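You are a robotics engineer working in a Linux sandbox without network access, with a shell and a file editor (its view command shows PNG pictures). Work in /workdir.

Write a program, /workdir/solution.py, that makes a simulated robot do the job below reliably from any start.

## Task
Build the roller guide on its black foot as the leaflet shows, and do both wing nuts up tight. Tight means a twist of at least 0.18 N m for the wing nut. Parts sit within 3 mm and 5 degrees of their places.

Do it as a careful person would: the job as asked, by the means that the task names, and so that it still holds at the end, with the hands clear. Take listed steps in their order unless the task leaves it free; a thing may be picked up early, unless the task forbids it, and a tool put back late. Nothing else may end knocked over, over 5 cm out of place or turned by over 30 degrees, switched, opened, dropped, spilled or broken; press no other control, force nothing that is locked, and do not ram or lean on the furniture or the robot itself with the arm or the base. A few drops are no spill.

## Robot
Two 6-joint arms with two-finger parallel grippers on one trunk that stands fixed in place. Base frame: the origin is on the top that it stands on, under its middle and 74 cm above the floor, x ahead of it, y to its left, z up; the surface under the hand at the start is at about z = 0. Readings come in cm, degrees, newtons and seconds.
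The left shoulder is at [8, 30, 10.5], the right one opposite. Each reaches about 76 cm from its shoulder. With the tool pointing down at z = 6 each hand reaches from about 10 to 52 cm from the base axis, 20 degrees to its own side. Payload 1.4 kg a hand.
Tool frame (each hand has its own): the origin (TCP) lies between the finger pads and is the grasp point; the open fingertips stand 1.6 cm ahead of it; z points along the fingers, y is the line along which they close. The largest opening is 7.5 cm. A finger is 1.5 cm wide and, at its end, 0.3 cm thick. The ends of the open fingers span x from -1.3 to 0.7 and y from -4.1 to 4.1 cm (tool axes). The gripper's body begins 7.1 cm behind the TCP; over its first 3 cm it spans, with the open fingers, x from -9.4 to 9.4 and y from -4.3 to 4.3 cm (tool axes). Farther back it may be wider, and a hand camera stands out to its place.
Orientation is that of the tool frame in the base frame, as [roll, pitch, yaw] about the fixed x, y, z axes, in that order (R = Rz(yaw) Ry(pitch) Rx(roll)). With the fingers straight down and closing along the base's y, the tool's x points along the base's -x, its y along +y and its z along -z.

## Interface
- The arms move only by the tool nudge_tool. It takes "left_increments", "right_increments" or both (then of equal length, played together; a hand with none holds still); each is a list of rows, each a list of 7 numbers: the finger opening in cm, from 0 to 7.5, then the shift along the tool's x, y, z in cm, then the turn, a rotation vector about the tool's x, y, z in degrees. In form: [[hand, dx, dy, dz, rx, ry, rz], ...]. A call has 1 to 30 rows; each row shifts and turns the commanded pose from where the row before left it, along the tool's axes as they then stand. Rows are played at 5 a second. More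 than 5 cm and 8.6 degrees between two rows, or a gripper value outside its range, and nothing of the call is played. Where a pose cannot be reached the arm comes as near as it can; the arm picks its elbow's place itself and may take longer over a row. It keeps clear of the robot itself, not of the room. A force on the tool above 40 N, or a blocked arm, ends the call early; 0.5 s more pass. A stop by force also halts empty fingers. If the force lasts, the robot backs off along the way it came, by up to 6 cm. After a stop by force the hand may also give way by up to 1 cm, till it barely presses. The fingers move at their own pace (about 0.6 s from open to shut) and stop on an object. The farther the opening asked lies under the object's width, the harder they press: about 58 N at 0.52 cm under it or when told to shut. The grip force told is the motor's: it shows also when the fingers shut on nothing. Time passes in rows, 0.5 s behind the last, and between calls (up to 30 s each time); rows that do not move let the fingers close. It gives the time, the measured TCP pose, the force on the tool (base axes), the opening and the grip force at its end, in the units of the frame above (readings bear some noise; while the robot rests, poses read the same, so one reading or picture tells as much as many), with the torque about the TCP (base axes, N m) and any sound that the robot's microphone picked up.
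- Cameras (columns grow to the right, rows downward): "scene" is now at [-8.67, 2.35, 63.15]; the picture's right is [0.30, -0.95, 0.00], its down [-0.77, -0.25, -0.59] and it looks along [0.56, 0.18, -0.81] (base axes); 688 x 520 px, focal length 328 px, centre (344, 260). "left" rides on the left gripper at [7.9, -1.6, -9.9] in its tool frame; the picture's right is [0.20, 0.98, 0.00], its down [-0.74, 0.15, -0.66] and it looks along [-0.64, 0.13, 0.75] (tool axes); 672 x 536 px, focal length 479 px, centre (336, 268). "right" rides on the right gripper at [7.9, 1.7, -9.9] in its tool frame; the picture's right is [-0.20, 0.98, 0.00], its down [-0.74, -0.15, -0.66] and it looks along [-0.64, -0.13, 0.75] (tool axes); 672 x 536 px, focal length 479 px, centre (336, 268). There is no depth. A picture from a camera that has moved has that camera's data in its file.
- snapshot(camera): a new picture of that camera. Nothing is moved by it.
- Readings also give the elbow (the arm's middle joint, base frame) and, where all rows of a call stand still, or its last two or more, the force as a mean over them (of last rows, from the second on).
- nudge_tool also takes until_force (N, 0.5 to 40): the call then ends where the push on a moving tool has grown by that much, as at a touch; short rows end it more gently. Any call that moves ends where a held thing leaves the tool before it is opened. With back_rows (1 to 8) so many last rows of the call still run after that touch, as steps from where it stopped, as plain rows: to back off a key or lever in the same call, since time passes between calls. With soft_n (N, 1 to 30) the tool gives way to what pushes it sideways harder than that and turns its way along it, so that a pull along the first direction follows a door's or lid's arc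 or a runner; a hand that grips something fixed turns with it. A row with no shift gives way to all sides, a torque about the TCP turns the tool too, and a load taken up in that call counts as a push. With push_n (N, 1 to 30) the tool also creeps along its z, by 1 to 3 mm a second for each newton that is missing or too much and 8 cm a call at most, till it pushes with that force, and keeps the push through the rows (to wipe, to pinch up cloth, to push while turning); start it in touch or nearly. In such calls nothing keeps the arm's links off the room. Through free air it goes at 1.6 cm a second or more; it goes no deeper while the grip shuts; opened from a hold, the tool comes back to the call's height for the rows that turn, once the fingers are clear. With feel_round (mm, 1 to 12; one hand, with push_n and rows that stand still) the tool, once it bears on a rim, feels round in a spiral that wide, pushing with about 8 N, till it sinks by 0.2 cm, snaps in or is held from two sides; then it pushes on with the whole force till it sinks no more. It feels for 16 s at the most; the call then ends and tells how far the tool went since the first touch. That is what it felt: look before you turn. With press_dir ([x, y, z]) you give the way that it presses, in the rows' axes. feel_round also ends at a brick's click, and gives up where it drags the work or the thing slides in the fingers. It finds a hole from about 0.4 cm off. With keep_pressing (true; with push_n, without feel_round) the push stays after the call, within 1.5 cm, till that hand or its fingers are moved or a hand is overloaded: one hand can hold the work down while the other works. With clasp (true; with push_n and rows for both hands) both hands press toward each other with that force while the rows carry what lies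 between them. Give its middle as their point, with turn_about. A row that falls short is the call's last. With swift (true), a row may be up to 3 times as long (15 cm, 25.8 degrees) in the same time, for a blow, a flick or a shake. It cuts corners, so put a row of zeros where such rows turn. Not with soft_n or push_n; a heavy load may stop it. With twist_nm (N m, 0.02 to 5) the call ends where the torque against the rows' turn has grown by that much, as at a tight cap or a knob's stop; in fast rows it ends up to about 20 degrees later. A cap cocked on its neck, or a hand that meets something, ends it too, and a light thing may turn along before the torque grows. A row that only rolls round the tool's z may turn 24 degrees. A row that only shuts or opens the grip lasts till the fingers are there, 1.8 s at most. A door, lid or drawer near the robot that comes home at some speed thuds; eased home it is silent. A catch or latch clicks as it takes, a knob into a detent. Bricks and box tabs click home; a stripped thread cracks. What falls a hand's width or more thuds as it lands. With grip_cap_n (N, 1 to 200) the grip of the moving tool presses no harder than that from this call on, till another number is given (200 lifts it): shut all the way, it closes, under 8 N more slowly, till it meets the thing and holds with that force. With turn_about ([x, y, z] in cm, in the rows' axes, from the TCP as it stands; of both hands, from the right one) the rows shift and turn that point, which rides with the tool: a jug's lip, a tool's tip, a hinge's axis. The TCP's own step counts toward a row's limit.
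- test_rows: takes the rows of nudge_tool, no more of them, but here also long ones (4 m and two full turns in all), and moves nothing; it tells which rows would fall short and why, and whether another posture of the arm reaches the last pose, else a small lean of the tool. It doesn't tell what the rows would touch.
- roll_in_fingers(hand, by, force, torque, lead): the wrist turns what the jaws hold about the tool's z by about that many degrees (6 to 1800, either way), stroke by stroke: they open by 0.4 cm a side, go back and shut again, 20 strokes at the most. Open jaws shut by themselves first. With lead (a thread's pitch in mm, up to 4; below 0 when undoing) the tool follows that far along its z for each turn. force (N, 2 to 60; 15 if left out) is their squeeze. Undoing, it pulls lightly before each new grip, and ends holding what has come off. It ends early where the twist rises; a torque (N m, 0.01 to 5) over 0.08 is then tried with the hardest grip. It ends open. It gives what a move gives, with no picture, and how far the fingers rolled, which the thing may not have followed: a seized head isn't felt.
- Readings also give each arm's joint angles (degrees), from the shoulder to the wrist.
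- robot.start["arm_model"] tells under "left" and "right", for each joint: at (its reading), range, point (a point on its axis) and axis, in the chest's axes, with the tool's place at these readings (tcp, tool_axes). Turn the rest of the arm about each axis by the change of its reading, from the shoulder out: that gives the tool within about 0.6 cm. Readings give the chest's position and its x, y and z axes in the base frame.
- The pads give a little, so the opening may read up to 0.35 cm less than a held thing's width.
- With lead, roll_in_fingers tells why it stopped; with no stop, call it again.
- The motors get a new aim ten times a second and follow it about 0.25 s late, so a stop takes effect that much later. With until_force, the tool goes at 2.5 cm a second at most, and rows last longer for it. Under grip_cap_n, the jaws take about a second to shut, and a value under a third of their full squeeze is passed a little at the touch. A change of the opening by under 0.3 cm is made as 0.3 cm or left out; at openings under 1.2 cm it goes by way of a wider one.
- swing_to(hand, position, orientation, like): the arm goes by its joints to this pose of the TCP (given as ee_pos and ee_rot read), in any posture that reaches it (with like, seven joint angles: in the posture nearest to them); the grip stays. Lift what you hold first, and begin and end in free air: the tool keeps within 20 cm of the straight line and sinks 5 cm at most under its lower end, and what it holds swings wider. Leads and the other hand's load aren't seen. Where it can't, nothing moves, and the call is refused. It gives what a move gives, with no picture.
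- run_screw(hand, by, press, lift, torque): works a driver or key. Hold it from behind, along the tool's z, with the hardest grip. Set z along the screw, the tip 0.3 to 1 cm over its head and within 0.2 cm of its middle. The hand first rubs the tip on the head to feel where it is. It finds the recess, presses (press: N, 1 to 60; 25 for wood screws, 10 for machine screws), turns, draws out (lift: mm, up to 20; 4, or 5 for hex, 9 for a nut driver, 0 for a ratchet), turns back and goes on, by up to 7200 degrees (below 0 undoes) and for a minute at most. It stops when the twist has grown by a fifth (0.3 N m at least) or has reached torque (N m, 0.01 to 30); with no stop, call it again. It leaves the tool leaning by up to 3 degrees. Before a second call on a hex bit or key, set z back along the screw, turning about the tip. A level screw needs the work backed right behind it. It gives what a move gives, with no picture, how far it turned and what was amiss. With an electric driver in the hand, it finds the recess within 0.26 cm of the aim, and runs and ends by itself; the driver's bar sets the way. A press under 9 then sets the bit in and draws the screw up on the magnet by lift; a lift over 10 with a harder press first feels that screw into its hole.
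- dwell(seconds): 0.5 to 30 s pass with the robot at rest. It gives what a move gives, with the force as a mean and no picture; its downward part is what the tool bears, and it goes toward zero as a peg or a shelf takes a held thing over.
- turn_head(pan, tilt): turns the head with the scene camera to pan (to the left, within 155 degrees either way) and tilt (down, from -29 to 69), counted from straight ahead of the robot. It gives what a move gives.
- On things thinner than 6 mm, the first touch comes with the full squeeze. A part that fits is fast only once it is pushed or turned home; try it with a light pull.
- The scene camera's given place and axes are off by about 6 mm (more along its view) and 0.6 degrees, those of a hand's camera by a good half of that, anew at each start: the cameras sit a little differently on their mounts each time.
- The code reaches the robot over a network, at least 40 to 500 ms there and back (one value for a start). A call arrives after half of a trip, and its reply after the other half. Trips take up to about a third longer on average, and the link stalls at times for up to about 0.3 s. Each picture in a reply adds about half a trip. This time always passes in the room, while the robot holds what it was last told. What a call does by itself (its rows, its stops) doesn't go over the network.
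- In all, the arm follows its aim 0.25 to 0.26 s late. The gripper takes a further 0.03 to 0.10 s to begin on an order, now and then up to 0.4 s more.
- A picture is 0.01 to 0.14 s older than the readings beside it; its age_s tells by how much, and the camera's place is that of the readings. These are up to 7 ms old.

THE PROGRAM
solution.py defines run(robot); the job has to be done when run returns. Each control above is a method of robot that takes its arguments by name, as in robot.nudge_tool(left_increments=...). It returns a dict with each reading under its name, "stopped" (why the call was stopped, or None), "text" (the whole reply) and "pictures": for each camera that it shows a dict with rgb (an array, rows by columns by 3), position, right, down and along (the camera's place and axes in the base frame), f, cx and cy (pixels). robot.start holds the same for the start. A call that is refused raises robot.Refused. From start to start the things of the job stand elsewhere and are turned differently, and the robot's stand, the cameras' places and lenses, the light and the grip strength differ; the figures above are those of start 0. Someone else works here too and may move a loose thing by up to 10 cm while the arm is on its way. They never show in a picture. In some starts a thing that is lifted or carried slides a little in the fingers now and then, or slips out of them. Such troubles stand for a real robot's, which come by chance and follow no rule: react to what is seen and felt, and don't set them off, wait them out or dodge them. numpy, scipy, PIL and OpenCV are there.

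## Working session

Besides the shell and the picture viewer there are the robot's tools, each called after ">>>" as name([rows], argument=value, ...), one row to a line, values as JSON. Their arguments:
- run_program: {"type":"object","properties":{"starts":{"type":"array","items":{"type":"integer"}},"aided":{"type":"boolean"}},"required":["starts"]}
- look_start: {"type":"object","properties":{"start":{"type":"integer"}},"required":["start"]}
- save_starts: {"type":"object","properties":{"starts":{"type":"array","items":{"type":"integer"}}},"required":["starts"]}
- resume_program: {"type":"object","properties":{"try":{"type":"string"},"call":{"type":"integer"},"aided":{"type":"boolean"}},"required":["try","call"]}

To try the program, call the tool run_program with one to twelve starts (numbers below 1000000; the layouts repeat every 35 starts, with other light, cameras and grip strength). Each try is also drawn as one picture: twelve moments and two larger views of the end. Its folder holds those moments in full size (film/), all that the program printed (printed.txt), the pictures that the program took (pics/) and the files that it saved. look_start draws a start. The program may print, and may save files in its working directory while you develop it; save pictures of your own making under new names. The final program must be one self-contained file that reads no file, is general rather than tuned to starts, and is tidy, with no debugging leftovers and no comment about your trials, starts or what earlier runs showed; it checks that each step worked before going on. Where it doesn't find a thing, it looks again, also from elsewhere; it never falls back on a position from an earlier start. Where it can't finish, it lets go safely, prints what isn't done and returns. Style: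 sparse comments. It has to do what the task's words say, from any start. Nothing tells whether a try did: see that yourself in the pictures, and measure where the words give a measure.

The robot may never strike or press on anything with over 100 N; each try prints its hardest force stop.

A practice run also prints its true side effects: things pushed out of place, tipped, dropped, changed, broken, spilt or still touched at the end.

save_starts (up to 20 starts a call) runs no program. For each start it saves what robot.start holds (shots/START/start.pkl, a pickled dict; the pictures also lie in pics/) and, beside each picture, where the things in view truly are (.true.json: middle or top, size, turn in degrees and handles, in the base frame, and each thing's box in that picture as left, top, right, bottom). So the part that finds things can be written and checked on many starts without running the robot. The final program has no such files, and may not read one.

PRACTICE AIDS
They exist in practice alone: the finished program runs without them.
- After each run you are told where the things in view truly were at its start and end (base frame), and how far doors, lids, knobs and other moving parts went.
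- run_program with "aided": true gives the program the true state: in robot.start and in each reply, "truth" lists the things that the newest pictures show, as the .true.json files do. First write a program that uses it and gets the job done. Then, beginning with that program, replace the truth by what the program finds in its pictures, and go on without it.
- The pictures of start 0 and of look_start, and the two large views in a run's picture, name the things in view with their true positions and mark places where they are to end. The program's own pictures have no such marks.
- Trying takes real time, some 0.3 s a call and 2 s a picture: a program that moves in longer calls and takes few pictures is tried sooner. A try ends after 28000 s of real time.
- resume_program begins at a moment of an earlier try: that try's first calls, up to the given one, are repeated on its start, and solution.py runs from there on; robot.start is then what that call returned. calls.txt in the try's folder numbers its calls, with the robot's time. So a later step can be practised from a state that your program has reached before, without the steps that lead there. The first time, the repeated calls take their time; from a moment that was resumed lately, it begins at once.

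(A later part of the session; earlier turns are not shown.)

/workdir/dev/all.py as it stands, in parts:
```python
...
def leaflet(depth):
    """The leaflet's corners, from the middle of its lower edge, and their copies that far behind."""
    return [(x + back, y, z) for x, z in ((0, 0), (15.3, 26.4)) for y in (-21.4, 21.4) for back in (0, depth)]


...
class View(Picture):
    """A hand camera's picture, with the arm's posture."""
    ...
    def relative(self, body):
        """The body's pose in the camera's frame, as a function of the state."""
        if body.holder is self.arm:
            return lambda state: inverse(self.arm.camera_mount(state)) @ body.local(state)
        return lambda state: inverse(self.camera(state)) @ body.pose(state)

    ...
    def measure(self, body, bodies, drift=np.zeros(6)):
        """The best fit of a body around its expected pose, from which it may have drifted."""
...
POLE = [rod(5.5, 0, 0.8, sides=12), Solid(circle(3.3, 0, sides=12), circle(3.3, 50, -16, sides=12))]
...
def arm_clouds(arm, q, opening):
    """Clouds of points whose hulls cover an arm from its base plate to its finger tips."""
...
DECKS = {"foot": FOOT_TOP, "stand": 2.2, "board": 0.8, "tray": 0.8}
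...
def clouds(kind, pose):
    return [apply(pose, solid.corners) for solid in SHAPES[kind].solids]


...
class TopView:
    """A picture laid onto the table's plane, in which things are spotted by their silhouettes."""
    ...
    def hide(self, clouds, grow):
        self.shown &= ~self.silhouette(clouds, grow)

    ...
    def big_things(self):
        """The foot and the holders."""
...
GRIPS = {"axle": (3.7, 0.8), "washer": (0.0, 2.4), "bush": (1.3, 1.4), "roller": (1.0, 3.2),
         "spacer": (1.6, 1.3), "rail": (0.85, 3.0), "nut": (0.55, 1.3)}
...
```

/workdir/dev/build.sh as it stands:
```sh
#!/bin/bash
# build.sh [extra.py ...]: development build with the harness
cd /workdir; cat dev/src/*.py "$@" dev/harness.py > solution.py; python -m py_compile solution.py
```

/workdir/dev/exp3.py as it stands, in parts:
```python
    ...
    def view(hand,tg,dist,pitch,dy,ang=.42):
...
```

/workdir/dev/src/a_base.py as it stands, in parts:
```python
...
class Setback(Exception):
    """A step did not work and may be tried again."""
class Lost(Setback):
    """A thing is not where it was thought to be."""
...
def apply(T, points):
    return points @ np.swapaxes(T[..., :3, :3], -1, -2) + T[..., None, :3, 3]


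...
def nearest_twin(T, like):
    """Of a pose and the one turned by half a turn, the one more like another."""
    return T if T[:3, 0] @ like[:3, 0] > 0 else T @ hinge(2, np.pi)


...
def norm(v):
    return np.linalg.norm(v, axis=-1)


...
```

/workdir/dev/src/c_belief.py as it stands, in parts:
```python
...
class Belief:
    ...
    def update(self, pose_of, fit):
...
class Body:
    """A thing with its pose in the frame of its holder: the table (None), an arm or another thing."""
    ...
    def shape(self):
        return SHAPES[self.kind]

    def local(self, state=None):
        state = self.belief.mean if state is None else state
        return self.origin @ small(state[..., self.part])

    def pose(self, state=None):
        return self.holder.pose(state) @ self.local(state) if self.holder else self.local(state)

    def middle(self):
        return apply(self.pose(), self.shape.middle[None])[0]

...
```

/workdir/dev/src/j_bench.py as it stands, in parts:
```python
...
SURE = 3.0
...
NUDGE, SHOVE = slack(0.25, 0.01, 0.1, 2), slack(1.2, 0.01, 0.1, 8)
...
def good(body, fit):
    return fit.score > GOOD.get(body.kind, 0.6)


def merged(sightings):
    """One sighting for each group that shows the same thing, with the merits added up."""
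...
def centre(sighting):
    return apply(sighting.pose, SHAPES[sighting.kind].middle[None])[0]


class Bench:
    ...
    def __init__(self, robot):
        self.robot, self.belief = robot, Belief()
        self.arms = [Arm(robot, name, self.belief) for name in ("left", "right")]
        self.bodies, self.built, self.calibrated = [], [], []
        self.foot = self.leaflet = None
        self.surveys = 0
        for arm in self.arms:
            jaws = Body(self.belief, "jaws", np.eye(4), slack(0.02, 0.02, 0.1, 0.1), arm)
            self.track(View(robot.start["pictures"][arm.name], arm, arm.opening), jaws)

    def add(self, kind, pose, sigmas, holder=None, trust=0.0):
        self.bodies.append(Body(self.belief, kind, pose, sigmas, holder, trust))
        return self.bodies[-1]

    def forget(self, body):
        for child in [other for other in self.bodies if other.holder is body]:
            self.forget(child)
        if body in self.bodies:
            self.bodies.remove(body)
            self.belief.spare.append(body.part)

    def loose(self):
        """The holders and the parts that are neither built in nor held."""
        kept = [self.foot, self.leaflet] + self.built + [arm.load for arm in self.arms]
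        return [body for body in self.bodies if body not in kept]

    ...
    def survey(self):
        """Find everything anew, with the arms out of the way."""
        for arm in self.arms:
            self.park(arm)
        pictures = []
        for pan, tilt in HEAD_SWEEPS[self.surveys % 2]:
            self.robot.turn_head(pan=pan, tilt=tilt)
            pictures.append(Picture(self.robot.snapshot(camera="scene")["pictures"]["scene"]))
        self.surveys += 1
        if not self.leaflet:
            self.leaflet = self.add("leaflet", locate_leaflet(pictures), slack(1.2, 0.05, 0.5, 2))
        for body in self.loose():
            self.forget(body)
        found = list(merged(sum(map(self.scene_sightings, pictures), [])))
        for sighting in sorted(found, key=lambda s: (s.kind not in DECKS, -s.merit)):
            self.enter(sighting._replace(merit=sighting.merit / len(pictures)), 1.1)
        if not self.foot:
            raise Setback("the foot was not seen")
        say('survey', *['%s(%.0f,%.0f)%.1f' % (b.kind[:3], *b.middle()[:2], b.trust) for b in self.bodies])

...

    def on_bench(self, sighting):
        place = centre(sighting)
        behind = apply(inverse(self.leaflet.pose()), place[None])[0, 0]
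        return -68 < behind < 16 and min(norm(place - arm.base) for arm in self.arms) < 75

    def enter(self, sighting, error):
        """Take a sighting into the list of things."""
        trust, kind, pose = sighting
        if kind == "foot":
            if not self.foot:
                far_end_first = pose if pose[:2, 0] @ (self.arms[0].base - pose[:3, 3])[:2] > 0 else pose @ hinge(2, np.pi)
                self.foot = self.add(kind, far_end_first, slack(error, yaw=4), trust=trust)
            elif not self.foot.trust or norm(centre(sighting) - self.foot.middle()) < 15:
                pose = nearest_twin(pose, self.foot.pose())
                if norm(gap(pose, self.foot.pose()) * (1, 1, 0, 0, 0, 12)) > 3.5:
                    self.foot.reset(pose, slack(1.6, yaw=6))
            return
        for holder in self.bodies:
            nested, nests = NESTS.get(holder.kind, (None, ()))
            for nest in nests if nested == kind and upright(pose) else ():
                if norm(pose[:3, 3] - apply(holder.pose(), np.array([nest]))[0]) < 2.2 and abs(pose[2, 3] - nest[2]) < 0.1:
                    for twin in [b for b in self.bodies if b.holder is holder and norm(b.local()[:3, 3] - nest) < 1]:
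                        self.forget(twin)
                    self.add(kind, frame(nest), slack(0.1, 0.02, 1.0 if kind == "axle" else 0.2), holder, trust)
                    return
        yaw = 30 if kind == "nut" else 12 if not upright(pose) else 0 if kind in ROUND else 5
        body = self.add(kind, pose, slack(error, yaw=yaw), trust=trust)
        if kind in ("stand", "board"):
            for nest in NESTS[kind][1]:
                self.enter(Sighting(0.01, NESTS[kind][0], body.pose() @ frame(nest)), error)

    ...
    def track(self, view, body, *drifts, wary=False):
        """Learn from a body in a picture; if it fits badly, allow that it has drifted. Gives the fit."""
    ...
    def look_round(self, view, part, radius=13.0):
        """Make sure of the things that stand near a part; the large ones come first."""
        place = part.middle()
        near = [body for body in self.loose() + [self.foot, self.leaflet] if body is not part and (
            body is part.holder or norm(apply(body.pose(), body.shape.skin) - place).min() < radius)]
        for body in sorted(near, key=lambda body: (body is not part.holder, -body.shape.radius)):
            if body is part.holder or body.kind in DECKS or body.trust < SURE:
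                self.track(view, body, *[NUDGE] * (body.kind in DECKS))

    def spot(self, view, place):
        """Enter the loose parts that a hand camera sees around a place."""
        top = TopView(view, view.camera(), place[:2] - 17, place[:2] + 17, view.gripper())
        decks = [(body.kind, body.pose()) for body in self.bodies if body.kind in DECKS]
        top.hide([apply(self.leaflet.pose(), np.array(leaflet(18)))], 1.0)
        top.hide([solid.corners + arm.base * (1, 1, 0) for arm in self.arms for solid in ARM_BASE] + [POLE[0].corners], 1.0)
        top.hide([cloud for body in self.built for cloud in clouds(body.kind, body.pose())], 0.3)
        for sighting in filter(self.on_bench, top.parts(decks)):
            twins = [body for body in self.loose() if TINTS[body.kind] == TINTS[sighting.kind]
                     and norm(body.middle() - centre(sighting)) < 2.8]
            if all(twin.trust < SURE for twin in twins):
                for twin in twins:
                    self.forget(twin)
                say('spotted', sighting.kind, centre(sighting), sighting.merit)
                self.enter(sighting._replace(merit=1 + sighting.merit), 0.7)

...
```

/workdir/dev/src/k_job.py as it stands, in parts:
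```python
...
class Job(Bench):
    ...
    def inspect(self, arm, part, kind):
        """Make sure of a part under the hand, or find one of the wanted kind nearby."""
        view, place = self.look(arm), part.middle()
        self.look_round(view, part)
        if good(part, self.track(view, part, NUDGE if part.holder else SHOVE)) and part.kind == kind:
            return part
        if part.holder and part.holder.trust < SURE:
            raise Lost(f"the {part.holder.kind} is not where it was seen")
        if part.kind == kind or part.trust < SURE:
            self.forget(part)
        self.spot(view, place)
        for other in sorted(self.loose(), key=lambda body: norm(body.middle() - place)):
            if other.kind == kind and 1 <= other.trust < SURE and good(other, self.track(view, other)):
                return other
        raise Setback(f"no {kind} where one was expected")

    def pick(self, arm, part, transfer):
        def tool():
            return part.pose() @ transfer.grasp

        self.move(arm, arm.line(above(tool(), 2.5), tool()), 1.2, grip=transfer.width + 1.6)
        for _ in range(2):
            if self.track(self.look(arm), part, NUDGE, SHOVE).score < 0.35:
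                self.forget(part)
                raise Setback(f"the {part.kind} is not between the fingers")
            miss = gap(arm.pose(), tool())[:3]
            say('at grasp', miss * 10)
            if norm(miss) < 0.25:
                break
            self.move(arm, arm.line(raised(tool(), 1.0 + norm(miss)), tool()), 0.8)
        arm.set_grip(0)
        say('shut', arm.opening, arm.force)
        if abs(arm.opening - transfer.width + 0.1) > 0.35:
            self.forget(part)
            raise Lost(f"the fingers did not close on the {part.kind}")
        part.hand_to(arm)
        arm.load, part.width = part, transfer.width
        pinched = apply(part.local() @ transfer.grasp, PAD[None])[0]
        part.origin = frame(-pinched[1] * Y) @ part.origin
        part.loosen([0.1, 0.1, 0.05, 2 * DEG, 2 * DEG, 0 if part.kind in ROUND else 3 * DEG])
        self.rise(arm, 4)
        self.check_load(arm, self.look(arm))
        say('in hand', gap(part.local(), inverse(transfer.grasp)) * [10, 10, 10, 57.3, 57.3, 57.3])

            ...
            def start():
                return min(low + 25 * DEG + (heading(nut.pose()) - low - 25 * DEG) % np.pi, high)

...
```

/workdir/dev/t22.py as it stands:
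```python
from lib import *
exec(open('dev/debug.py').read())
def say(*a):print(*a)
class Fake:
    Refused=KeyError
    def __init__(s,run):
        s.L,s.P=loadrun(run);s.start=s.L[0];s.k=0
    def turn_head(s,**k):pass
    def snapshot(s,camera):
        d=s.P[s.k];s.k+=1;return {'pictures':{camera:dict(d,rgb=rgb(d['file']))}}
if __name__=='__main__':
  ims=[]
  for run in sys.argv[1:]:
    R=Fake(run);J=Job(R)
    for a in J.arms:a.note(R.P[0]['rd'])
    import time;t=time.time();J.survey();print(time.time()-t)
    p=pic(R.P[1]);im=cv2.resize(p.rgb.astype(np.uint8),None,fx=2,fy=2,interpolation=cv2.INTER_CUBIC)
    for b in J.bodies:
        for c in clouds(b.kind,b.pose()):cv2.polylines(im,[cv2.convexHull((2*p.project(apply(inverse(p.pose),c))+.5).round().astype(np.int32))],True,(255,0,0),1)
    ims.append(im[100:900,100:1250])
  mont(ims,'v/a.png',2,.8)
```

```bash
cd /workdir; cat >> dev/lib.py <<'E'
exec(open('/workdir/dev/debug.py').read())
def say(*a):print(*[('%.2f' % x if isinstance(x, float) else x) for x in a])
def keep(j):pass
PROXY=None
E
sed -i '2,3d' dev/t22.py; sed -i 's#cat dev/src/\*.py "\$@"#cat dev/src/*.py dev/debug.py "$@"#' dev/build.sh; python dev/t22.py runs/018_*
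```

```text
   see jaws 0.51/2519/1.7 [0. 0. 0. 0. 0. 0.] 
   see jaws 0.52/2568/1.1 [0. 0. 0. 0. 0. 0.] 
survey lea(60,-3)0.0 tra(28,5)0.9 foo(40,22)0.9 boa(56,36)0.6 sta(72,31)0.5 rol(32,-17)0.9 rol(23,-8)0.9 rol(32,-2)0.9 bus(31,27)0.9 nut(46,1)0.8 nut(14,1)0.8 spa(51,20)0.8 spa(46,14)0.8 rai(24,34)0.6 bus(38,48)0.6 bus(64,33)0.5 axl(72,31)0.3 was(58,42)0.3 was(51,35)0.3 axl(69,28)0.3 was(54,38)0.2 axl(76,33)0.2
7.1244518756866455
   see jaws 0.57/2474/2.1 [0. 0. 0. 0. 0. 0.] 
   see jaws 0.52/2466/2.0 [0. 0. 0. 0. 0. 0.] 
survey lea(52,-19)0.0 foo(20,11)0.9 boa(43,22)0.9 tra(14,-15)0.9 sta(51,11)0.8 rai(23,-32)0.9 rol(44,-1)0.9 rol(35,6)0.9 rol(12,-9)0.9 bus(27,35)0.8 bus(29,-1)0.8 bus(52,29)0.8 nut(23,1)0.8 spa(27,-20)0.8 spa(37,-13)0.7 nut(-8,-12)0.5 axl(47,9)0.4 was(41,24)0.4 was(45,28)0.4 was(38,20)0.4 axl(55,14)0.3 axl(51,11)0.2
8.069064617156982
   see jaws 0.57/2537/1.9 [0. 0. 0. 0. 0. 0.] 
   see jaws 0.51/2658/3.3 [0. 0. 0. 0. 0. 0.] 
survey lea(64,7)0.0 tra(36,-16)1.0 foo(19,22)0.9 boa(33,29)0.6 was(30,24)0.0 sta(45,30)0.6 sta(32,24)0.3 axl(36,22)0.0 axl(32,24)0.0 axl(27,25)0.0 rai(42,9)1.0 rol(31,-2)0.9 rol(29,-24)0.9 rol(29,-16)0.9 spa(25,2)0.9 nut(44,-5)0.8 nut(53,-19)0.8 spa(46,-12)0.8 was(30,24)0.6 bus(16,38)0.5 bus(42,30)0.5 bus(35,29)0.5 was(31,34)0.4 was(30,29)0.4 axl(46,25)0.2 axl(45,34)0.2 axl(45,30)0.2 nut(46,22)0.2
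7.659470558166504
   see jaws 0.51/2480/1.6 [0. 0. 0. 0. 0. 0.] 
   see jaws 0.53/2643/2.4 [0. 0. 0. 0. 0. 0.] 
survey lea(67,-3)0.0 tra(29,-2)0.9 foo(51,13)0.9 boa(58,35)0.6 sta(70,23)0.6 rai(39,-20)0.9 rol(47,4)0.9 bus(41,10)0.9 spa(16,-23)0.9 spa(28,17)0.9 rol(21,1)0.9 nut(42,-6)0.8 nut(31,10)0.8 rol(43,27)0.6 bus(38,45)0.6 bus(68,31)0.6 was(61,40)0.4 was(52,35)0.3 nut(43,24)0.3 was(56,38)0.3 axl(66,20)0.3 axl(73,26)0.3 axl(70,23)0.3 axl(6,-3)0.2 nut(62,17)0.2 nut(19,-1)0.2
7.760257244110107
```

View /workdir/v/a.png

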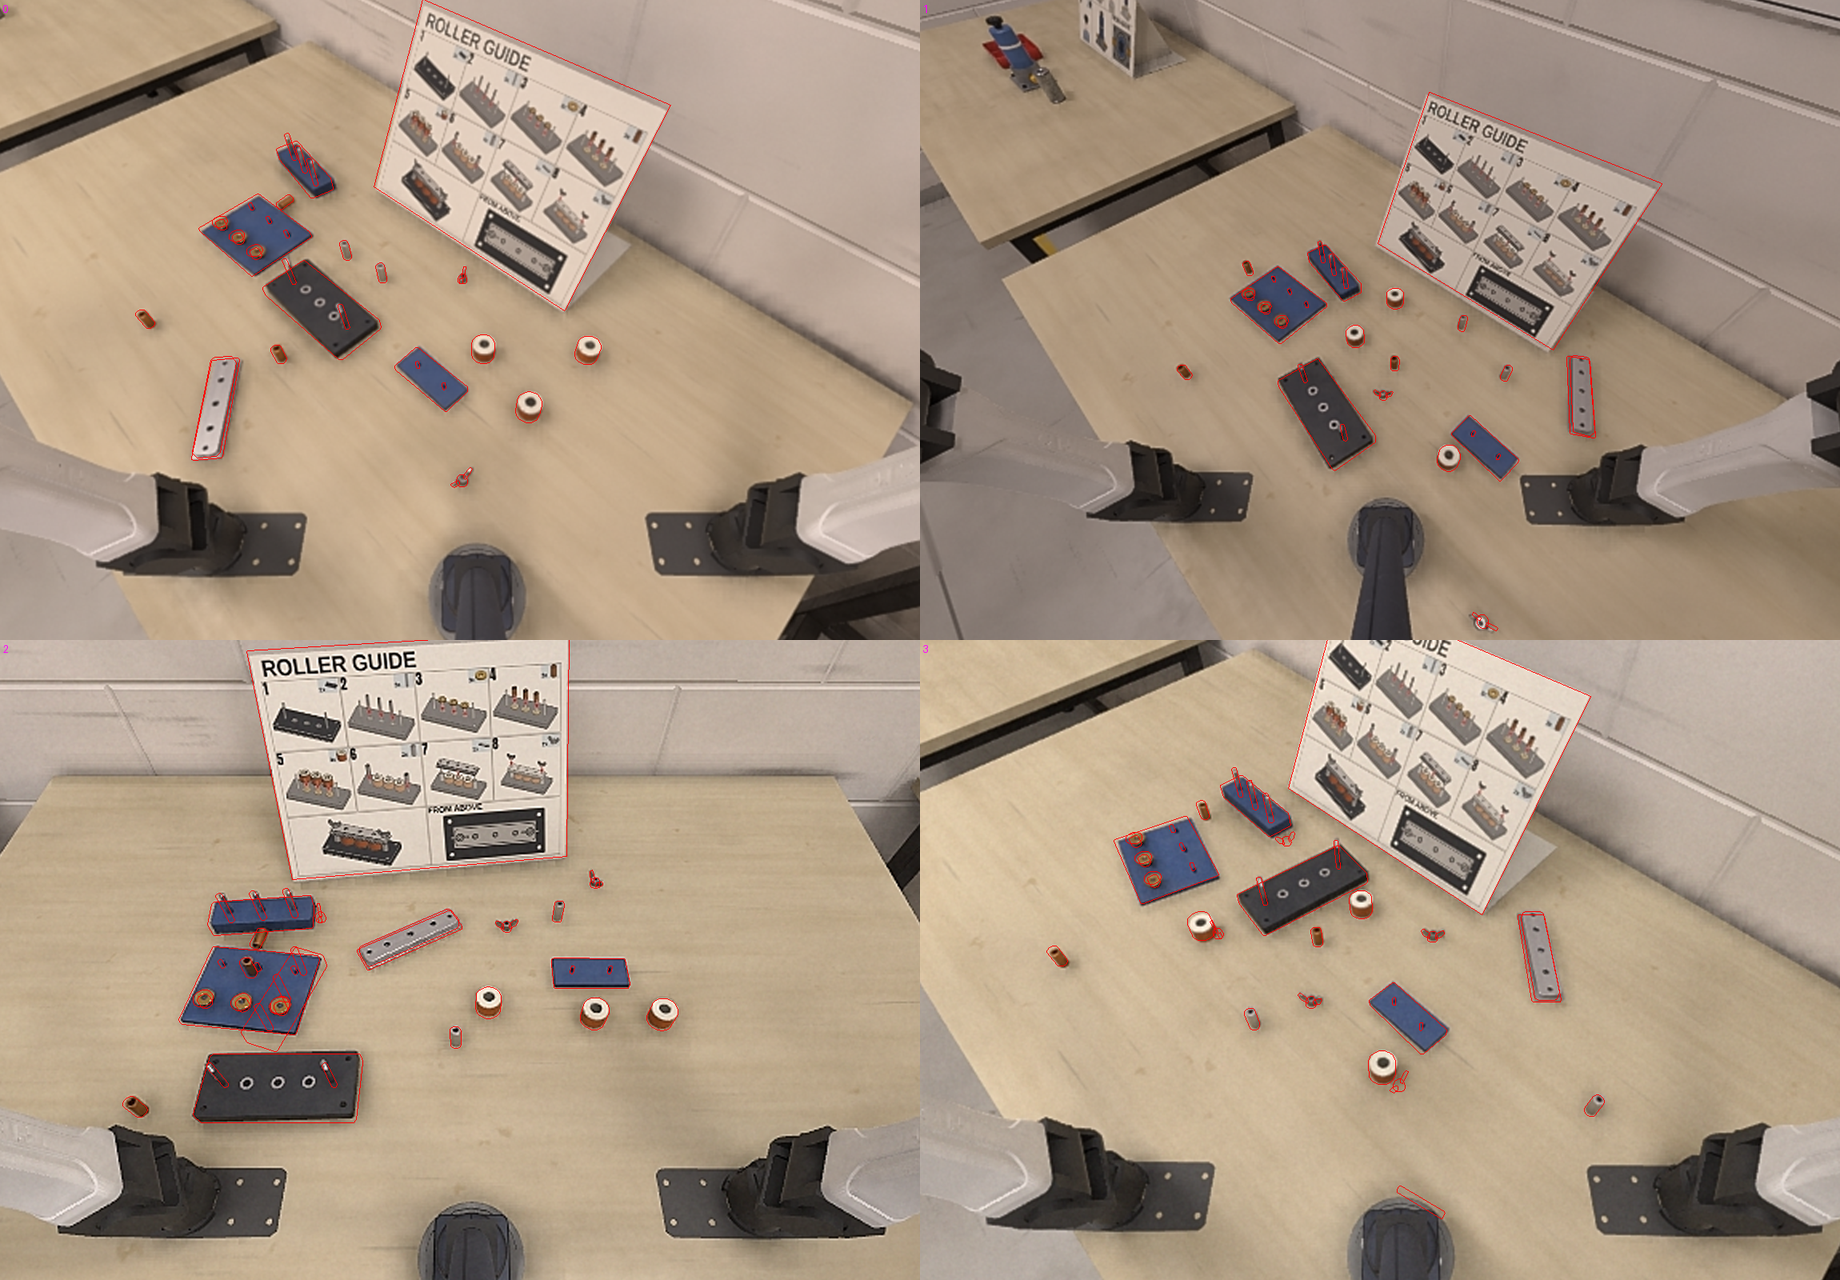

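```bash
cd /workdir; cat > dev/ed.py <<'E'
def sub(f,a,b):
    p='/workdir/dev/src/'+f;s=open(p).read();assert s.count(a)==1,(f,s.count(a),a);open(p,'w').write(s.replace(a,b))
def cut(f,a,b,new):
    """replace from marker a up to (not including) marker b"""
    p='/workdir/dev/src/'+f;s=open(p).read();assert s.count(a)==1,(f,s.count(a),a);i=s.index(a);j=s.index(b,i+1) if b else len(s);open(p,'w').write(s[:i]+new+s[j:])
E
cd dev; python - <<'E'
from ed import *
cut('j_bench.py','        found = list(merged(sum(map','    def on_bench','''        tops = [self.table_in(picture) for picture in pictures]
        bigs = [list(filter(self.on_bench, top.big_things())) for top in tops]
        decks = {s.kind: s for s in sorted(merged(sum(bigs, [])), key=lambda s: s.merit)}.values()
        for deck in decks:
            self.enter(deck._replace(merit=deck.merit / len(tops)), 1.1)
        if not self.foot:
            raise Lost("the foot was not seen")
        parts = []
        for top, own in zip(tops, bigs):
            own = dict(next((s for s in own if s.kind == deck.kind and norm(centre(s) - centre(deck)) < 4), deck)[1:]
                       for deck in decks)
            foot = nearest_twin(own.get("foot", self.foot.pose()), self.foot.pose())
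            top.hide([cloud for body in self.built for cloud in clouds(body.kind, foot @ body.local())], 0.9)
            parts += filter(self.on_bench, top.parts(own.items()))
        for part in sorted(merged(parts), key=lambda s: -s.merit):
            self.enter(part._replace(merit=part.merit / len(tops)), 1.1)
        say('survey', *['%s(%.0f,%.0f)%.1f' % (b.kind[:3], *b.middle()[:2], b.trust) for b in self.bodies])

    def table_in(self, picture):
        top = TopView(picture, picture.pose, (-25, -70), (88, 85))
        for arm in self.arms:
            top.hide(arm_clouds(arm, arm.q, arm.opening), 1.2)
        top.hide([solid.corners for solid in POLE], 1.5)
        top.hide([apply(self.leaflet.pose(), np.array(leaflet(18)))], 1.0)
        return top

''')
sub('j_bench.py','''        yaw = 30 if kind == "nut"''','''        if trust < 0.35 and any(body.trust > trust and norm(apply(body.pose(), body.shape.skin) - centre(sighting)).min()
                                < 1.6 for body in self.loose() if body.kind not in DECKS or pose[2, 3] < 0.75):
            return
        yaw = 30 if kind == "nut"''')
sub('j_bench.py','''            self.track(View(robot.start["pictures"][arm.name], arm, arm.opening), jaws)
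''','''            view = View(robot.start["pictures"][arm.name], arm, arm.opening)
            fit = view.measure(jaws, [])
            if fit.score > 0.3:
                self.belief.update(view.relative(jaws), fit)
            self.forget(jaws)
''')
sub('j_bench.py','jaws = Body(self.belief, "jaws", np.eye(4)','jaws = self.add("jaws", np.eye(4)')
cut('j_bench.py','        for body in sorted(near,','    def spot(','''        doubtful = []
        for body in sorted(near, key=lambda body: (body is not part.holder, -body.shape.radius)):
            if body.kind in DECKS or body.trust < SURE:
                fit = self.track(view, body, *[NUDGE] * (body.kind in DECKS))
                if body.trust < SURE and fit.share > 0.7 and body.kind in GRIPS and not body.holder:
                    doubtful.append(body)
        return doubtful

''')
cut('k_job.py','        self.look_round(view, part)\n        if good(part','    def pick(','''        doubtful = self.look_round(view, part)
        found = good(part, self.track(view, part, NUDGE if part.holder else SHOVE))
        if not found and part.holder and part.holder.trust < SURE:
            raise Lost(f"the {part.holder.kind} is not where it was seen")
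        for body in doubtful + [part] * (not found):
            self.forget(body)
        if doubtful or not found:
            self.spot(view, place)
        if found and part.kind == kind:
            return part
        for other in sorted(self.loose(), key=lambda body: norm(body.middle() - place)):
            if other.kind == kind and 1 <= other.trust < SURE and good(other, self.track(view, other)):
                return other
        raise Setback(f"no {kind} where one was expected")

''')
E
cd ..; python dev/t22.py runs/018_start21 runs/018_start28 && dev/build.sh
```

```text
survey lea(64,7)0.0 sta(45,30)0.6 boa(33,29)0.6 foo(19,22)0.9 tra(36,-16)1.0 rai(42,9)1.0 rol(31,-2)0.9 rol(29,-24)0.9 rol(29,-16)0.9 spa(25,2)0.9 nut(44,-5)0.8 nut(53,-19)0.8 spa(46,-12)0.8 bus(16,38)0.5 was(30,24)0.5 bus(42,30)0.5 bus(35,29)0.5 was(31,34)0.4 was(30,29)0.4 axl(46,25)0.2 axl(45,34)0.2 axl(45,30)0.2
8.457090377807617
survey lea(67,-3)0.0 sta(70,23)0.6 boa(58,35)0.6 foo(51,13)0.9 tra(29,-2)0.9 rai(39,-20)0.9 rol(47,4)0.9 bus(41,10)0.9 spa(16,-23)0.9 spa(28,17)0.9 rol(21,1)0.9 nut(42,-6)0.8 nut(31,10)0.8 rol(43,27)0.6 bus(38,45)0.6 bus(68,31)0.6 was(61,40)0.4 was(52,35)0.3 was(56,38)0.3 axl(66,20)0.3 axl(73,26)0.3 axl(70,23)0.3 axl(6,-3)0.2 nut(62,17)0.2
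8.35034990310669
```

>>> run_program(starts=[9,15,2], aided=true)

```text
start 9: the program ran to its end; ended at 1793 s after 1024 calls; force stops 0; side effects: none; picture: runs/021_start9/film.png
truly, at the start (base frame, cm): guide foot middle [27.7, 2.5, 3.4], turned 144.0 degrees; steel axle middle [41.6, 38.9, 3.1], turned -86.0 degrees; thrust washer middle [25.9, 36.0, 1.9], turned -90.0 degrees; bronze bush middle [42.1, 17.9, 1.4], turned 68.0 degrees; guide roller middle [12.3, 10.1, 1.3], turned -177.0 degrees; steel axle middle [41.9, 34.4, 3.1], turned -86.0 degrees; thrust washer middle [25.9, 31.0, 1.9], turned -90.0 degrees; bronze bush middle [42.4, 9.2, 1.4], turned -174.0 degrees; guide roller middle [38.4, -29.2, 1.3], turned -146.0 degrees; steel axle middle [42.3, 29.9, 3.1], turned -86.0 degrees; thrust washer middle [25.8, 26.0, 1.9], turned -90.0 degrees; bronze bush middle [32.2, 19.2, 1.4], turned 103.0 degrees; guide roller middle [29.4, -14.8, 1.3], turned 137.0 degrees; top rail middle [35.0, -42.6, 0.6], turned -161.0 degrees; spacer middle [42.1, -14.9, 1.6], turned 78.0 degrees; spacer middle [46.5, 2.2, 1.6], turned -126.0 degrees
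truly, at the end (base frame, cm): guide foot middle [27.7, 2.5, 3.4], turned 144.0 degrees; steel axle middle [24.8, 4.6, 3.1], turned -127.0 degrees; bronze bush middle [27.7, 2.5, 3.3], turned 48.0 degrees; guide roller middle [30.6, 0.4, 3.2], turned -170.0 degrees; steel axle middle [27.7, 2.5, 3.1], turned 161.0 degrees; bronze bush middle [24.8, 4.6, 3.3], turned 167.0 degrees; guide roller middle [24.8, 4.6, 3.2], turned -17.0 degrees; steel axle middle [30.6, 0.4, 3.1], turned -111.0 degrees; bronze bush middle [30.6, 0.4, 3.3], turned 99.0 degrees; guide roller middle [27.7, 2.5, 3.2], turned 138.0 degrees; top rail middle [27.7, 2.5, 5.4], turned 144.0 degrees; spacer middle [32.8, -1.2, 3.2], turned -136.0 degrees; wing nut middle [14.9, -10.2, 0.9], turned 45.0 degrees; wing nut middle [40.3, -7.4, 0.9], turned 77.0 degrees; spacer board middle [35.5, -16.0, 0.9], turned -90.0 degrees
57    see foot 0.93/653/2.1 [ 0.3  0.4  0.  -0.   0.  -0. ] 
1003 1757    miss [ 0.4  0.3 48.3  0.1 -0.7]
1006 1761    see foot 0.95/621/1.9 [-0.   0.3 -0.   0.  -0.  -0. ] 
1006 1761    see rail 0.85/1418/1.3 [-0.2 -0.4  0.1 -0.5  0.1  0. ] 
1006 1761 TRUE rail [0.  0.  5.4] tilt 0 yaw 144.0 foot [27.7, 2.5] 144.00
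1006 1761 plan nut [14.861 -9.865  0.85 ] none
1008 1765    see nut 0.79/257/0.3 [ 2.2 -1.7  0.   0.   0.  -2.4] 
1008 1765 replan none
1008 1765 SETBACK no way to take the nut
1008 1765 plan nut [40.214 -7.201  0.85 ] none
1010 1768    see foot 0.90/404/1.8 [-0.4 -0.   0.   0.   0.   0. ] 
1010 1768    see tray 0.97/429/0.6 [ 1.7 -5.7 -0.   0.  -0.   0.4] 
1010 1768    see nut 0.75/265/0.4 [ 2.9 -2.5  0.  -0.   0.   5.8] 
1010 1768 replan none
1010 1768 SETBACK no way to take the nut
1010 1768 plan nut [15.092 -9.831  0.85 ] none
1012 1772    see nut 0.79/260/1.7 [-0.5 -0.2  0.   0.   0.  -0.1] 
1012 1772 replan none
1012 1772 SETBACK no way to take the nut
1012 1772 plan nut [40.54  -7.001  0.85 ] none
1014 1776    see foot 0.90/393/0.9 [-0.1 -0.   0.   0.   0.   0. ] 
1014 1776    see tray 0.97/411/0.3 [-0.  0. -0.  0. -0. -0.] 
1014 1776    see nut 0.76/268/0.2 [-0. -0.  0.  0.  0.  0.] 
1014 1776 replan none
1014 1776 SETBACK no way to take the nut
1014 1776 plan nut [15.071 -9.882  0.851] none
1016 1779    see nut 0.78/259/1.7 [-0.4 -0.   0.   0.   0.  -0. ] 
1016 1779 replan none
1016 1779 SETBACK no way to take the nut
1016 1779 plan nut [40.552 -7.003  0.85 ] none
1018 1782    see foot 0.90/395/1.1 [-0.1 -0.   0.   0.   0.   0. ] 
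1018 1782    see tray 0.97/407/0.3 [ 0. -0. -0.  0.  0. -0.] 
1018 1782    see nut 0.77/267/0.2 [ 0.  0.  0. -0.  0.  0.] 
1018 1782 replan none
1018 1782 SETBACK no way to take the nut
1018 1782 plan nut [15.048 -9.907  0.851] none
1020 1786    see nut 0.79/261/0.9 [-0.2 -0.   0.   0.   0.   0. ] 
1020 1786 replan none
1020 1786 SETBACK no way to take the nut
1020 1786 plan nut [40.56  -7.003  0.851] none
1022 1789    see foot 0.87/385/0.8 [-0. -0.  0.  0.  0.  0.] 
1022 1789    see tray 0.96/375/0.3 [-0. -0. -0.  0.  0. -0.] 
1022 1789    see nut 0.77/272/0.3 [-0.   0.   0.  -0.  -0.  -0.1] 
1022 1789 replan none
1022 1789 SETBACK no way to take the nut
1022 1789 plan nut [15.039 -9.918  0.851] none
1024 1793    see nut 0.78/260/0.7 [-0. -0.  0.  0.  0. -0.] 
1024 1793 replan none
1024 1793 SETBACK no way to take the nut
Not finished: no way to take the nut - still to do: ['nut', 'nut']
1024 1793 cpu 97.17

start 15: the program ran to its end; ended at 905 s after 543 calls; force stops 0; side effects: none; picture: runs/021_start15/film.png
truly, at the start (base frame, cm): guide foot middle [35.4, 27.8, 3.4], turned -163.0 degrees; steel axle middle [45.3, 52.2, 3.1], turned -98.0 degrees; thrust washer middle [26.9, 52.5, 1.9], turned -96.0 degrees; bronze bush middle [45.8, 37.2, 1.4], turned -87.0 degrees; guide roller middle [36.8, -27.1, 1.3], turned -21.0 degrees; steel axle middle [44.6, 47.8, 3.1], turned -98.0 degrees; thrust washer middle [26.4, 47.5, 1.9], turned -96.0 degrees; bronze bush middle [17.9, 33.9, 1.4], turned -20.0 degrees; guide roller middle [20.4, 14.5, 1.3], turned 121.0 degrees; steel axle middle [44.0, 43.3, 3.1], turned -98.0 degrees; thrust washer middle [25.9, 42.5, 1.9], turned -96.0 degrees; bronze bush middle [47.8, 57.8, 1.4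], turned 158.0 degrees; guide roller middle [26.2, -5.0, 1.3], turned 125.0 degrees; top rail middle [23.8, 5.5, 0.6], turned -7.0 degrees; spacer middle [42.8, 16.1, 1.6], turned 60.0 degrees; spacer middle [39.2, -2.9, 2.4], turned -140.0 degrees
truly, at the end (base frame, cm): guide foot middle [36.0, 27.9, 3.4], turned -163.0 degrees; guide roller middle [32.5, 26.8, 3.2], turned 55.0 degrees; bronze bush middle [32.6, 26.8, 3.3], turned 104.0 degrees; guide roller middle [36.0, 27.8, 3.2], turned -157.0 degrees; top rail middle [23.8, 5.5, 0.6], turned -7.0 degrees; wing nut middle [12.3, -2.1, 0.9], turned 36.0 degrees; wing nut middle [48.2, 15.0, 0.9], turned -134.0 degrees; roller guide leaflet middle [64.5, 20.8, 13.3], turned -81.0 degrees; spacer board middle [37.5, -4.9, 0.9], turned -78.0 degrees
2/0.9 [-0.4 -1.2 -0.   0.   0.   0.3] 
515  837    see nut 0.70/288/0.5 [-3.  -3.4  0.   0.   0.   0.5] 
515  837    see rail 0.80/1529/0.4 [ 0.   1.2 -0.   0.  -0.  -1.1] 
515  837 SETBACK no spacer where one was expected
515  837 plan nut [48.451 13.91   0.85 ] none
517  840    see foot 0.89/217/1.7 [-0.   0.4 -0.  -0.  -0.  -0. ] 
517  840    see nut 0.75/271/0.5 [ 4.   4.   0.  -0.   0.  -1.8] 
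517  840 SETBACK no spacer where one was expected
517  840 SETBACK no spacer was seen
527  858 survey lea(64,19)3.0 foo(36,27)3.0 rol(40,28)3.0 rol(36,27)3.0 rol(33,26)3.0 bus(40,28)3.0 bus(36,27)3.0 bus(33,26)3.0 was(33,26)3.0 was(40,28)3.0 was(36,27)3.0 axl(36,27)3.0 axl(40,28)3.0 axl(33,26)3.0 spa(42,29)3.0 boa(30,47)0.7 was(32,41)0.0 was(33,46)0.0 was(33,51)0.0 sta(46,47)0.7 axl(47,52)0.0 tra(37,-6)0.9 rai(24,5)0.9 nut(12,-3)0.8 nut(49,14)0.6 axl(46,47)0.0 axl(45,43)0.0
527  858 plan rail [23.899  4.955  0.6  ] none
529  872    see tray 0.80/468/0.8 [-0.7 -2.6 -0.   0.   0.   0.3] 
529  872    see nut 0.72/304/0.4 [-1.8 -3.9  0.   0.  -0.  -1.3] 
529  872    see rail 0.82/1534/0.3 [-0.5  1.4  0.  -0.  -0.  -1.1] 
529  872 SETBACK no spacer where one was expected
529  872 plan nut [48.551 14.041  0.85 ] none
531  875    see foot 0.86/205/1.1 [-0.   0.2 -0.  -0.  -0.  -0. ] 
531  875    see nut 0.77/276/0.4 [ 2.1  3.8  0.  -0.   0.  -1.7] 
531  875 SETBACK no spacer where one was expected
531  875 SETBACK no spacer was seen
539  890 survey lea(64,19)3.0 foo(36,27)3.0 rol(40,28)3.0 rol(36,27)3.0 rol(33,26)3.0 bus(40,28)3.0 bus(36,27)3.0 bus(33,26)3.0 was(33,26)3.0 was(40,28)3.0 was(36,27)3.0 axl(36,27)3.0 axl(40,28)3.0 axl(33,26)3.0 spa(42,29)3.0 sta(46,47)0.6 axl(45,43)0.0 axl(46,47)0.0 axl(47,52)0.0 boa(30,47)0.6 was(32,41)0.0 was(33,46)0.0 was(33,51)0.0 tra(38,-6)0.9 rai(24,5)0.9 nut(12,-3)0.8 nut(48,14)0.8
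539  890 plan rail [23.974  4.903  0.6  ] none
541  901    see tray 0.78/470/0.9 [-0.1 -0.8 -0.   0.   0.   0.2] 
541  901    see nut 0.73/309/0.4 [-3.1 -2.6  0.  -0.  -0.  -1.3] 
541  901    see rail 0.80/1511/1.0 [-0.1  1.  -0.   0.  -0.  -1.2] 
541  901 SETBACK no spacer where one was expected
541  901 plan nut [48.452 13.91   0.85 ] none
543  904    see foot 0.88/175/0.8 [-0.1  0.1 -0.  -0.  -0.  -0. ] 
543  904    see nut 0.78/276/0.5 [ 3.6  3.8  0.  -0.   0.  -2. ] 
543  904 SETBACK no spacer where one was expected
543  904 SETBACK no spacer was seen
Not finished: no spacer was seen - still to do: ['spacer', 'rail', 'nut', 'nut']
543  904 cpu 85.42

start 2: the program ran to its end; ended at 1374 s after 861 calls; force stops 0; side effects: none; picture: runs/021_start2/film.png
truly, at the start (base frame, cm): guide foot middle [38.6, 12.3, 3.4], turned 84.0 degrees; steel axle middle [48.6, 37.2, 3.1], turned -104.0 degrees; bronze bush middle [49.0, 11.5, 1.4], turned -98.0 degrees; guide roller middle [46.8, -36.0, 1.3], turned -10.0 degrees; steel axle middle [47.5, 32.8, 3.1], turned -104.0 degrees; thrust washer middle [29.0, 38.4, 1.9], turned -119.0 degrees; bronze bush middle [20.1, 21.4, 1.4], turned 117.0 degrees; guide roller middle [29.4, -14.2, 1.3], turned 95.0 degrees; steel axle middle [46.5, 28.5, 3.1], turned -104.0 degrees; thrust washer middle [26.5, 34.1, 1.9], turned -119.0 degrees; bronze bush middle [21.7, 1.0, 1.4], turned 59.0 degrees; guide roller middle [13.3, -15.0, 1.3], turned -101.0 degrees; top rail middle [34.7, -23.2, 0.6], turned -166.0 degrees; spacer middle [27.6, -1.4, 1.6], turned 27.0 degrees; spacer middle [24.8, 9.3, 1.6], turned 15.0 degrees; wing nut middle [32.0, -32.7, 0.9], turned 0.0 degrees
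truly, at the end (base frame, cm): guide foot middle [39.1, 12.3, 3.4], turned 86.0 degrees; steel axle middle [39.4, 15.9, 3.1], turned 169.0 degrees; thrust washer middle [39.4, 15.9, 1.8], turned 117.0 degrees; bronze bush middle [39.4, 15.9, 3.3], turned -3.0 degrees; guide roller middle [46.8, -36.0, 1.3], turned -10.0 degrees; steel axle middle [39.1, 12.3, 3.1], turned -124.0 degrees; thrust washer middle [39.1, 12.3, 1.8], turned 116.0 degrees; bronze bush middle [39.0, 8.8, 3.3], turned 41.0 degrees; guide roller middle [29.4, -14.2, 1.3], turned 95.0 degrees; steel axle middle [39.0, 8.8, 3.1], turned 161.0 degrees; thrust washer middle [39.0, 8.8, 1.8], turned 131.0 degrees; bronze bush middle [39.1, 12.3, 3.3], turned 100.0 degrees; guide roller middle [35.7, 8.7, 2.9], turned -99.0 degrees; top rail middle [34.7, -23.2, 0.6], turned -166.0 degrees; spacer middle [27.6, -1.4, 1.6], turned 27.0 degrees; spacer middle [24.8, 9.3, 1.6], turned 15.0 degrees
    see foot 0.96/744/1.3 [-0.1  0.   0.  -0.  -0.  -0. ] 
816 1294    see axle 0.00/0/0.0 [0. 0. 0. 0. 0. 0.] 
816 1294    miss [-5.7  9.7 63.2  0.1 -0.6]
824 1308 aim (np.float64(1.7354302133767652), 7)
825 1311 sunk [ -5.3  32.   46.3 -13.6  13.1] [ 0.1 -1.6 -0.5]
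827 1315    see roller 0.81/411/0.2 [-0.  0. -0.  0.  0.  0.] 
827 1315    see foot 0.89/745/1.1 [-0.  -0.1 -0.  -0.  -0.   0. ] 
827 1315    see axle 0.00/0/0.0 [0. 0. 0. 0. 0. 0.] 
827 1315    miss [-6.8 22.1 38.   0.2 -2.1]
829 1317    see roller 0.83/411/0.2 [-0. -0. -0. -0.  0. -0.] 
829 1317    see foot 0.95/721/1.0 [ 0.1  0.  -0.  -0.   0.  -0. ] 
829 1317    see axle 0.00/0/0.0 [0. 0. 0. 0. 0. 0.] 
829 1317    miss [-5.8 11.8 61.3 -0.1 -0.8]
837 1332 aim (np.float64(1.6888378551530514), 7)
838 1333 sunk [ -8.3  27.8  48.9 -13.5  13.5] [ 2.5 -3.7  0. ]
840 1337    see roller 0.80/411/0.1 [ 0.  0. -0.  0. -0.  0.] 
840 1337    see foot 0.89/741/0.9 [ 0.  0. -0. -0. -0. -0.] 
840 1337    see axle 0.00/0/0.0 [0. 0. 0. 0. 0. 0.] 
840 1337    miss [-7.3 21.  38.7  0.4 -1.7]
842 1339    see roller 0.82/411/0.1 [-0.  0. -0.  0.  0.  0.] 
842 1339    see foot 0.96/722/0.4 [-0.   0.1 -0.  -0.  -0.   0. ] 
842 1339    see axle 0.00/0/0.0 [0. 0. 0. 0. 0. 0.] 
842 1339    miss [-5.2 11.4 63.1  0.1 -0.8]
850 1353 aim (np.float64(1.6847119294209434), 7)
851 1356 sunk [ -4.   30.3  48.1 -12.6  13.4] [ 1.  -1.8 -1.1]
853 1360    see roller 0.80/411/0.2 [ 0.  0. -0.  0. -0.  0.] 
853 1360    see foot 0.90/756/0.7 [ 0.1 -0.1 -0.  -0.  -0.  -0. ] 
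853 1360    see axle 0.00/0/0.0 [0. 0. 0. 0. 0. 0.] 
853 1360    miss [-7.7 22.9 35.7  0.5 -2.6]
856 1363    see foot 0.84/943/1.6 [-1.7 -2.7  0.  -0.   0.   1.3] DRIFT 0.25
856 1363    see roller 0.31/322/1.9 [0. 0. 0. 0. 0. 0.] 
856 1363 TRUE roller foot [39.1, 12.3] 86.00
858 1366    see foot 0.79/1394/1.9 [ 3.4 -0.7  0.1 -0.  -0.   0.5] DRIFT 0.25
858 1366    see roller 0.20/300/2.3 [0. 0. 0. 0. 0. 0.] 
858 1366 TRUE roller foot [39.1, 12.3] 86.00
860 1369    see foot 0.80/708/2.4 [-0.4  0.4  0.  -0.   0.  -0.2] 
860 1369    see roller 0.40/239/2.1 [0. 0. 0. 0. 0. 0.] 
860 1369 TRUE roller foot [39.1, 12.3] 86.00
860 1369 SETBACK the roller is not at its seat
861 1374 SETBACK the left arm was stopped: left hand out of reach, approached as far as the arm can
Not finished: the left arm was stopped: left hand out of reach, approached as far as the arm can - still to do: ['roller', 'roller', 'roller', 'spacer', 'spacer', 'rail', 'nut', 'nut']
861 1374 cpu 65.85
```

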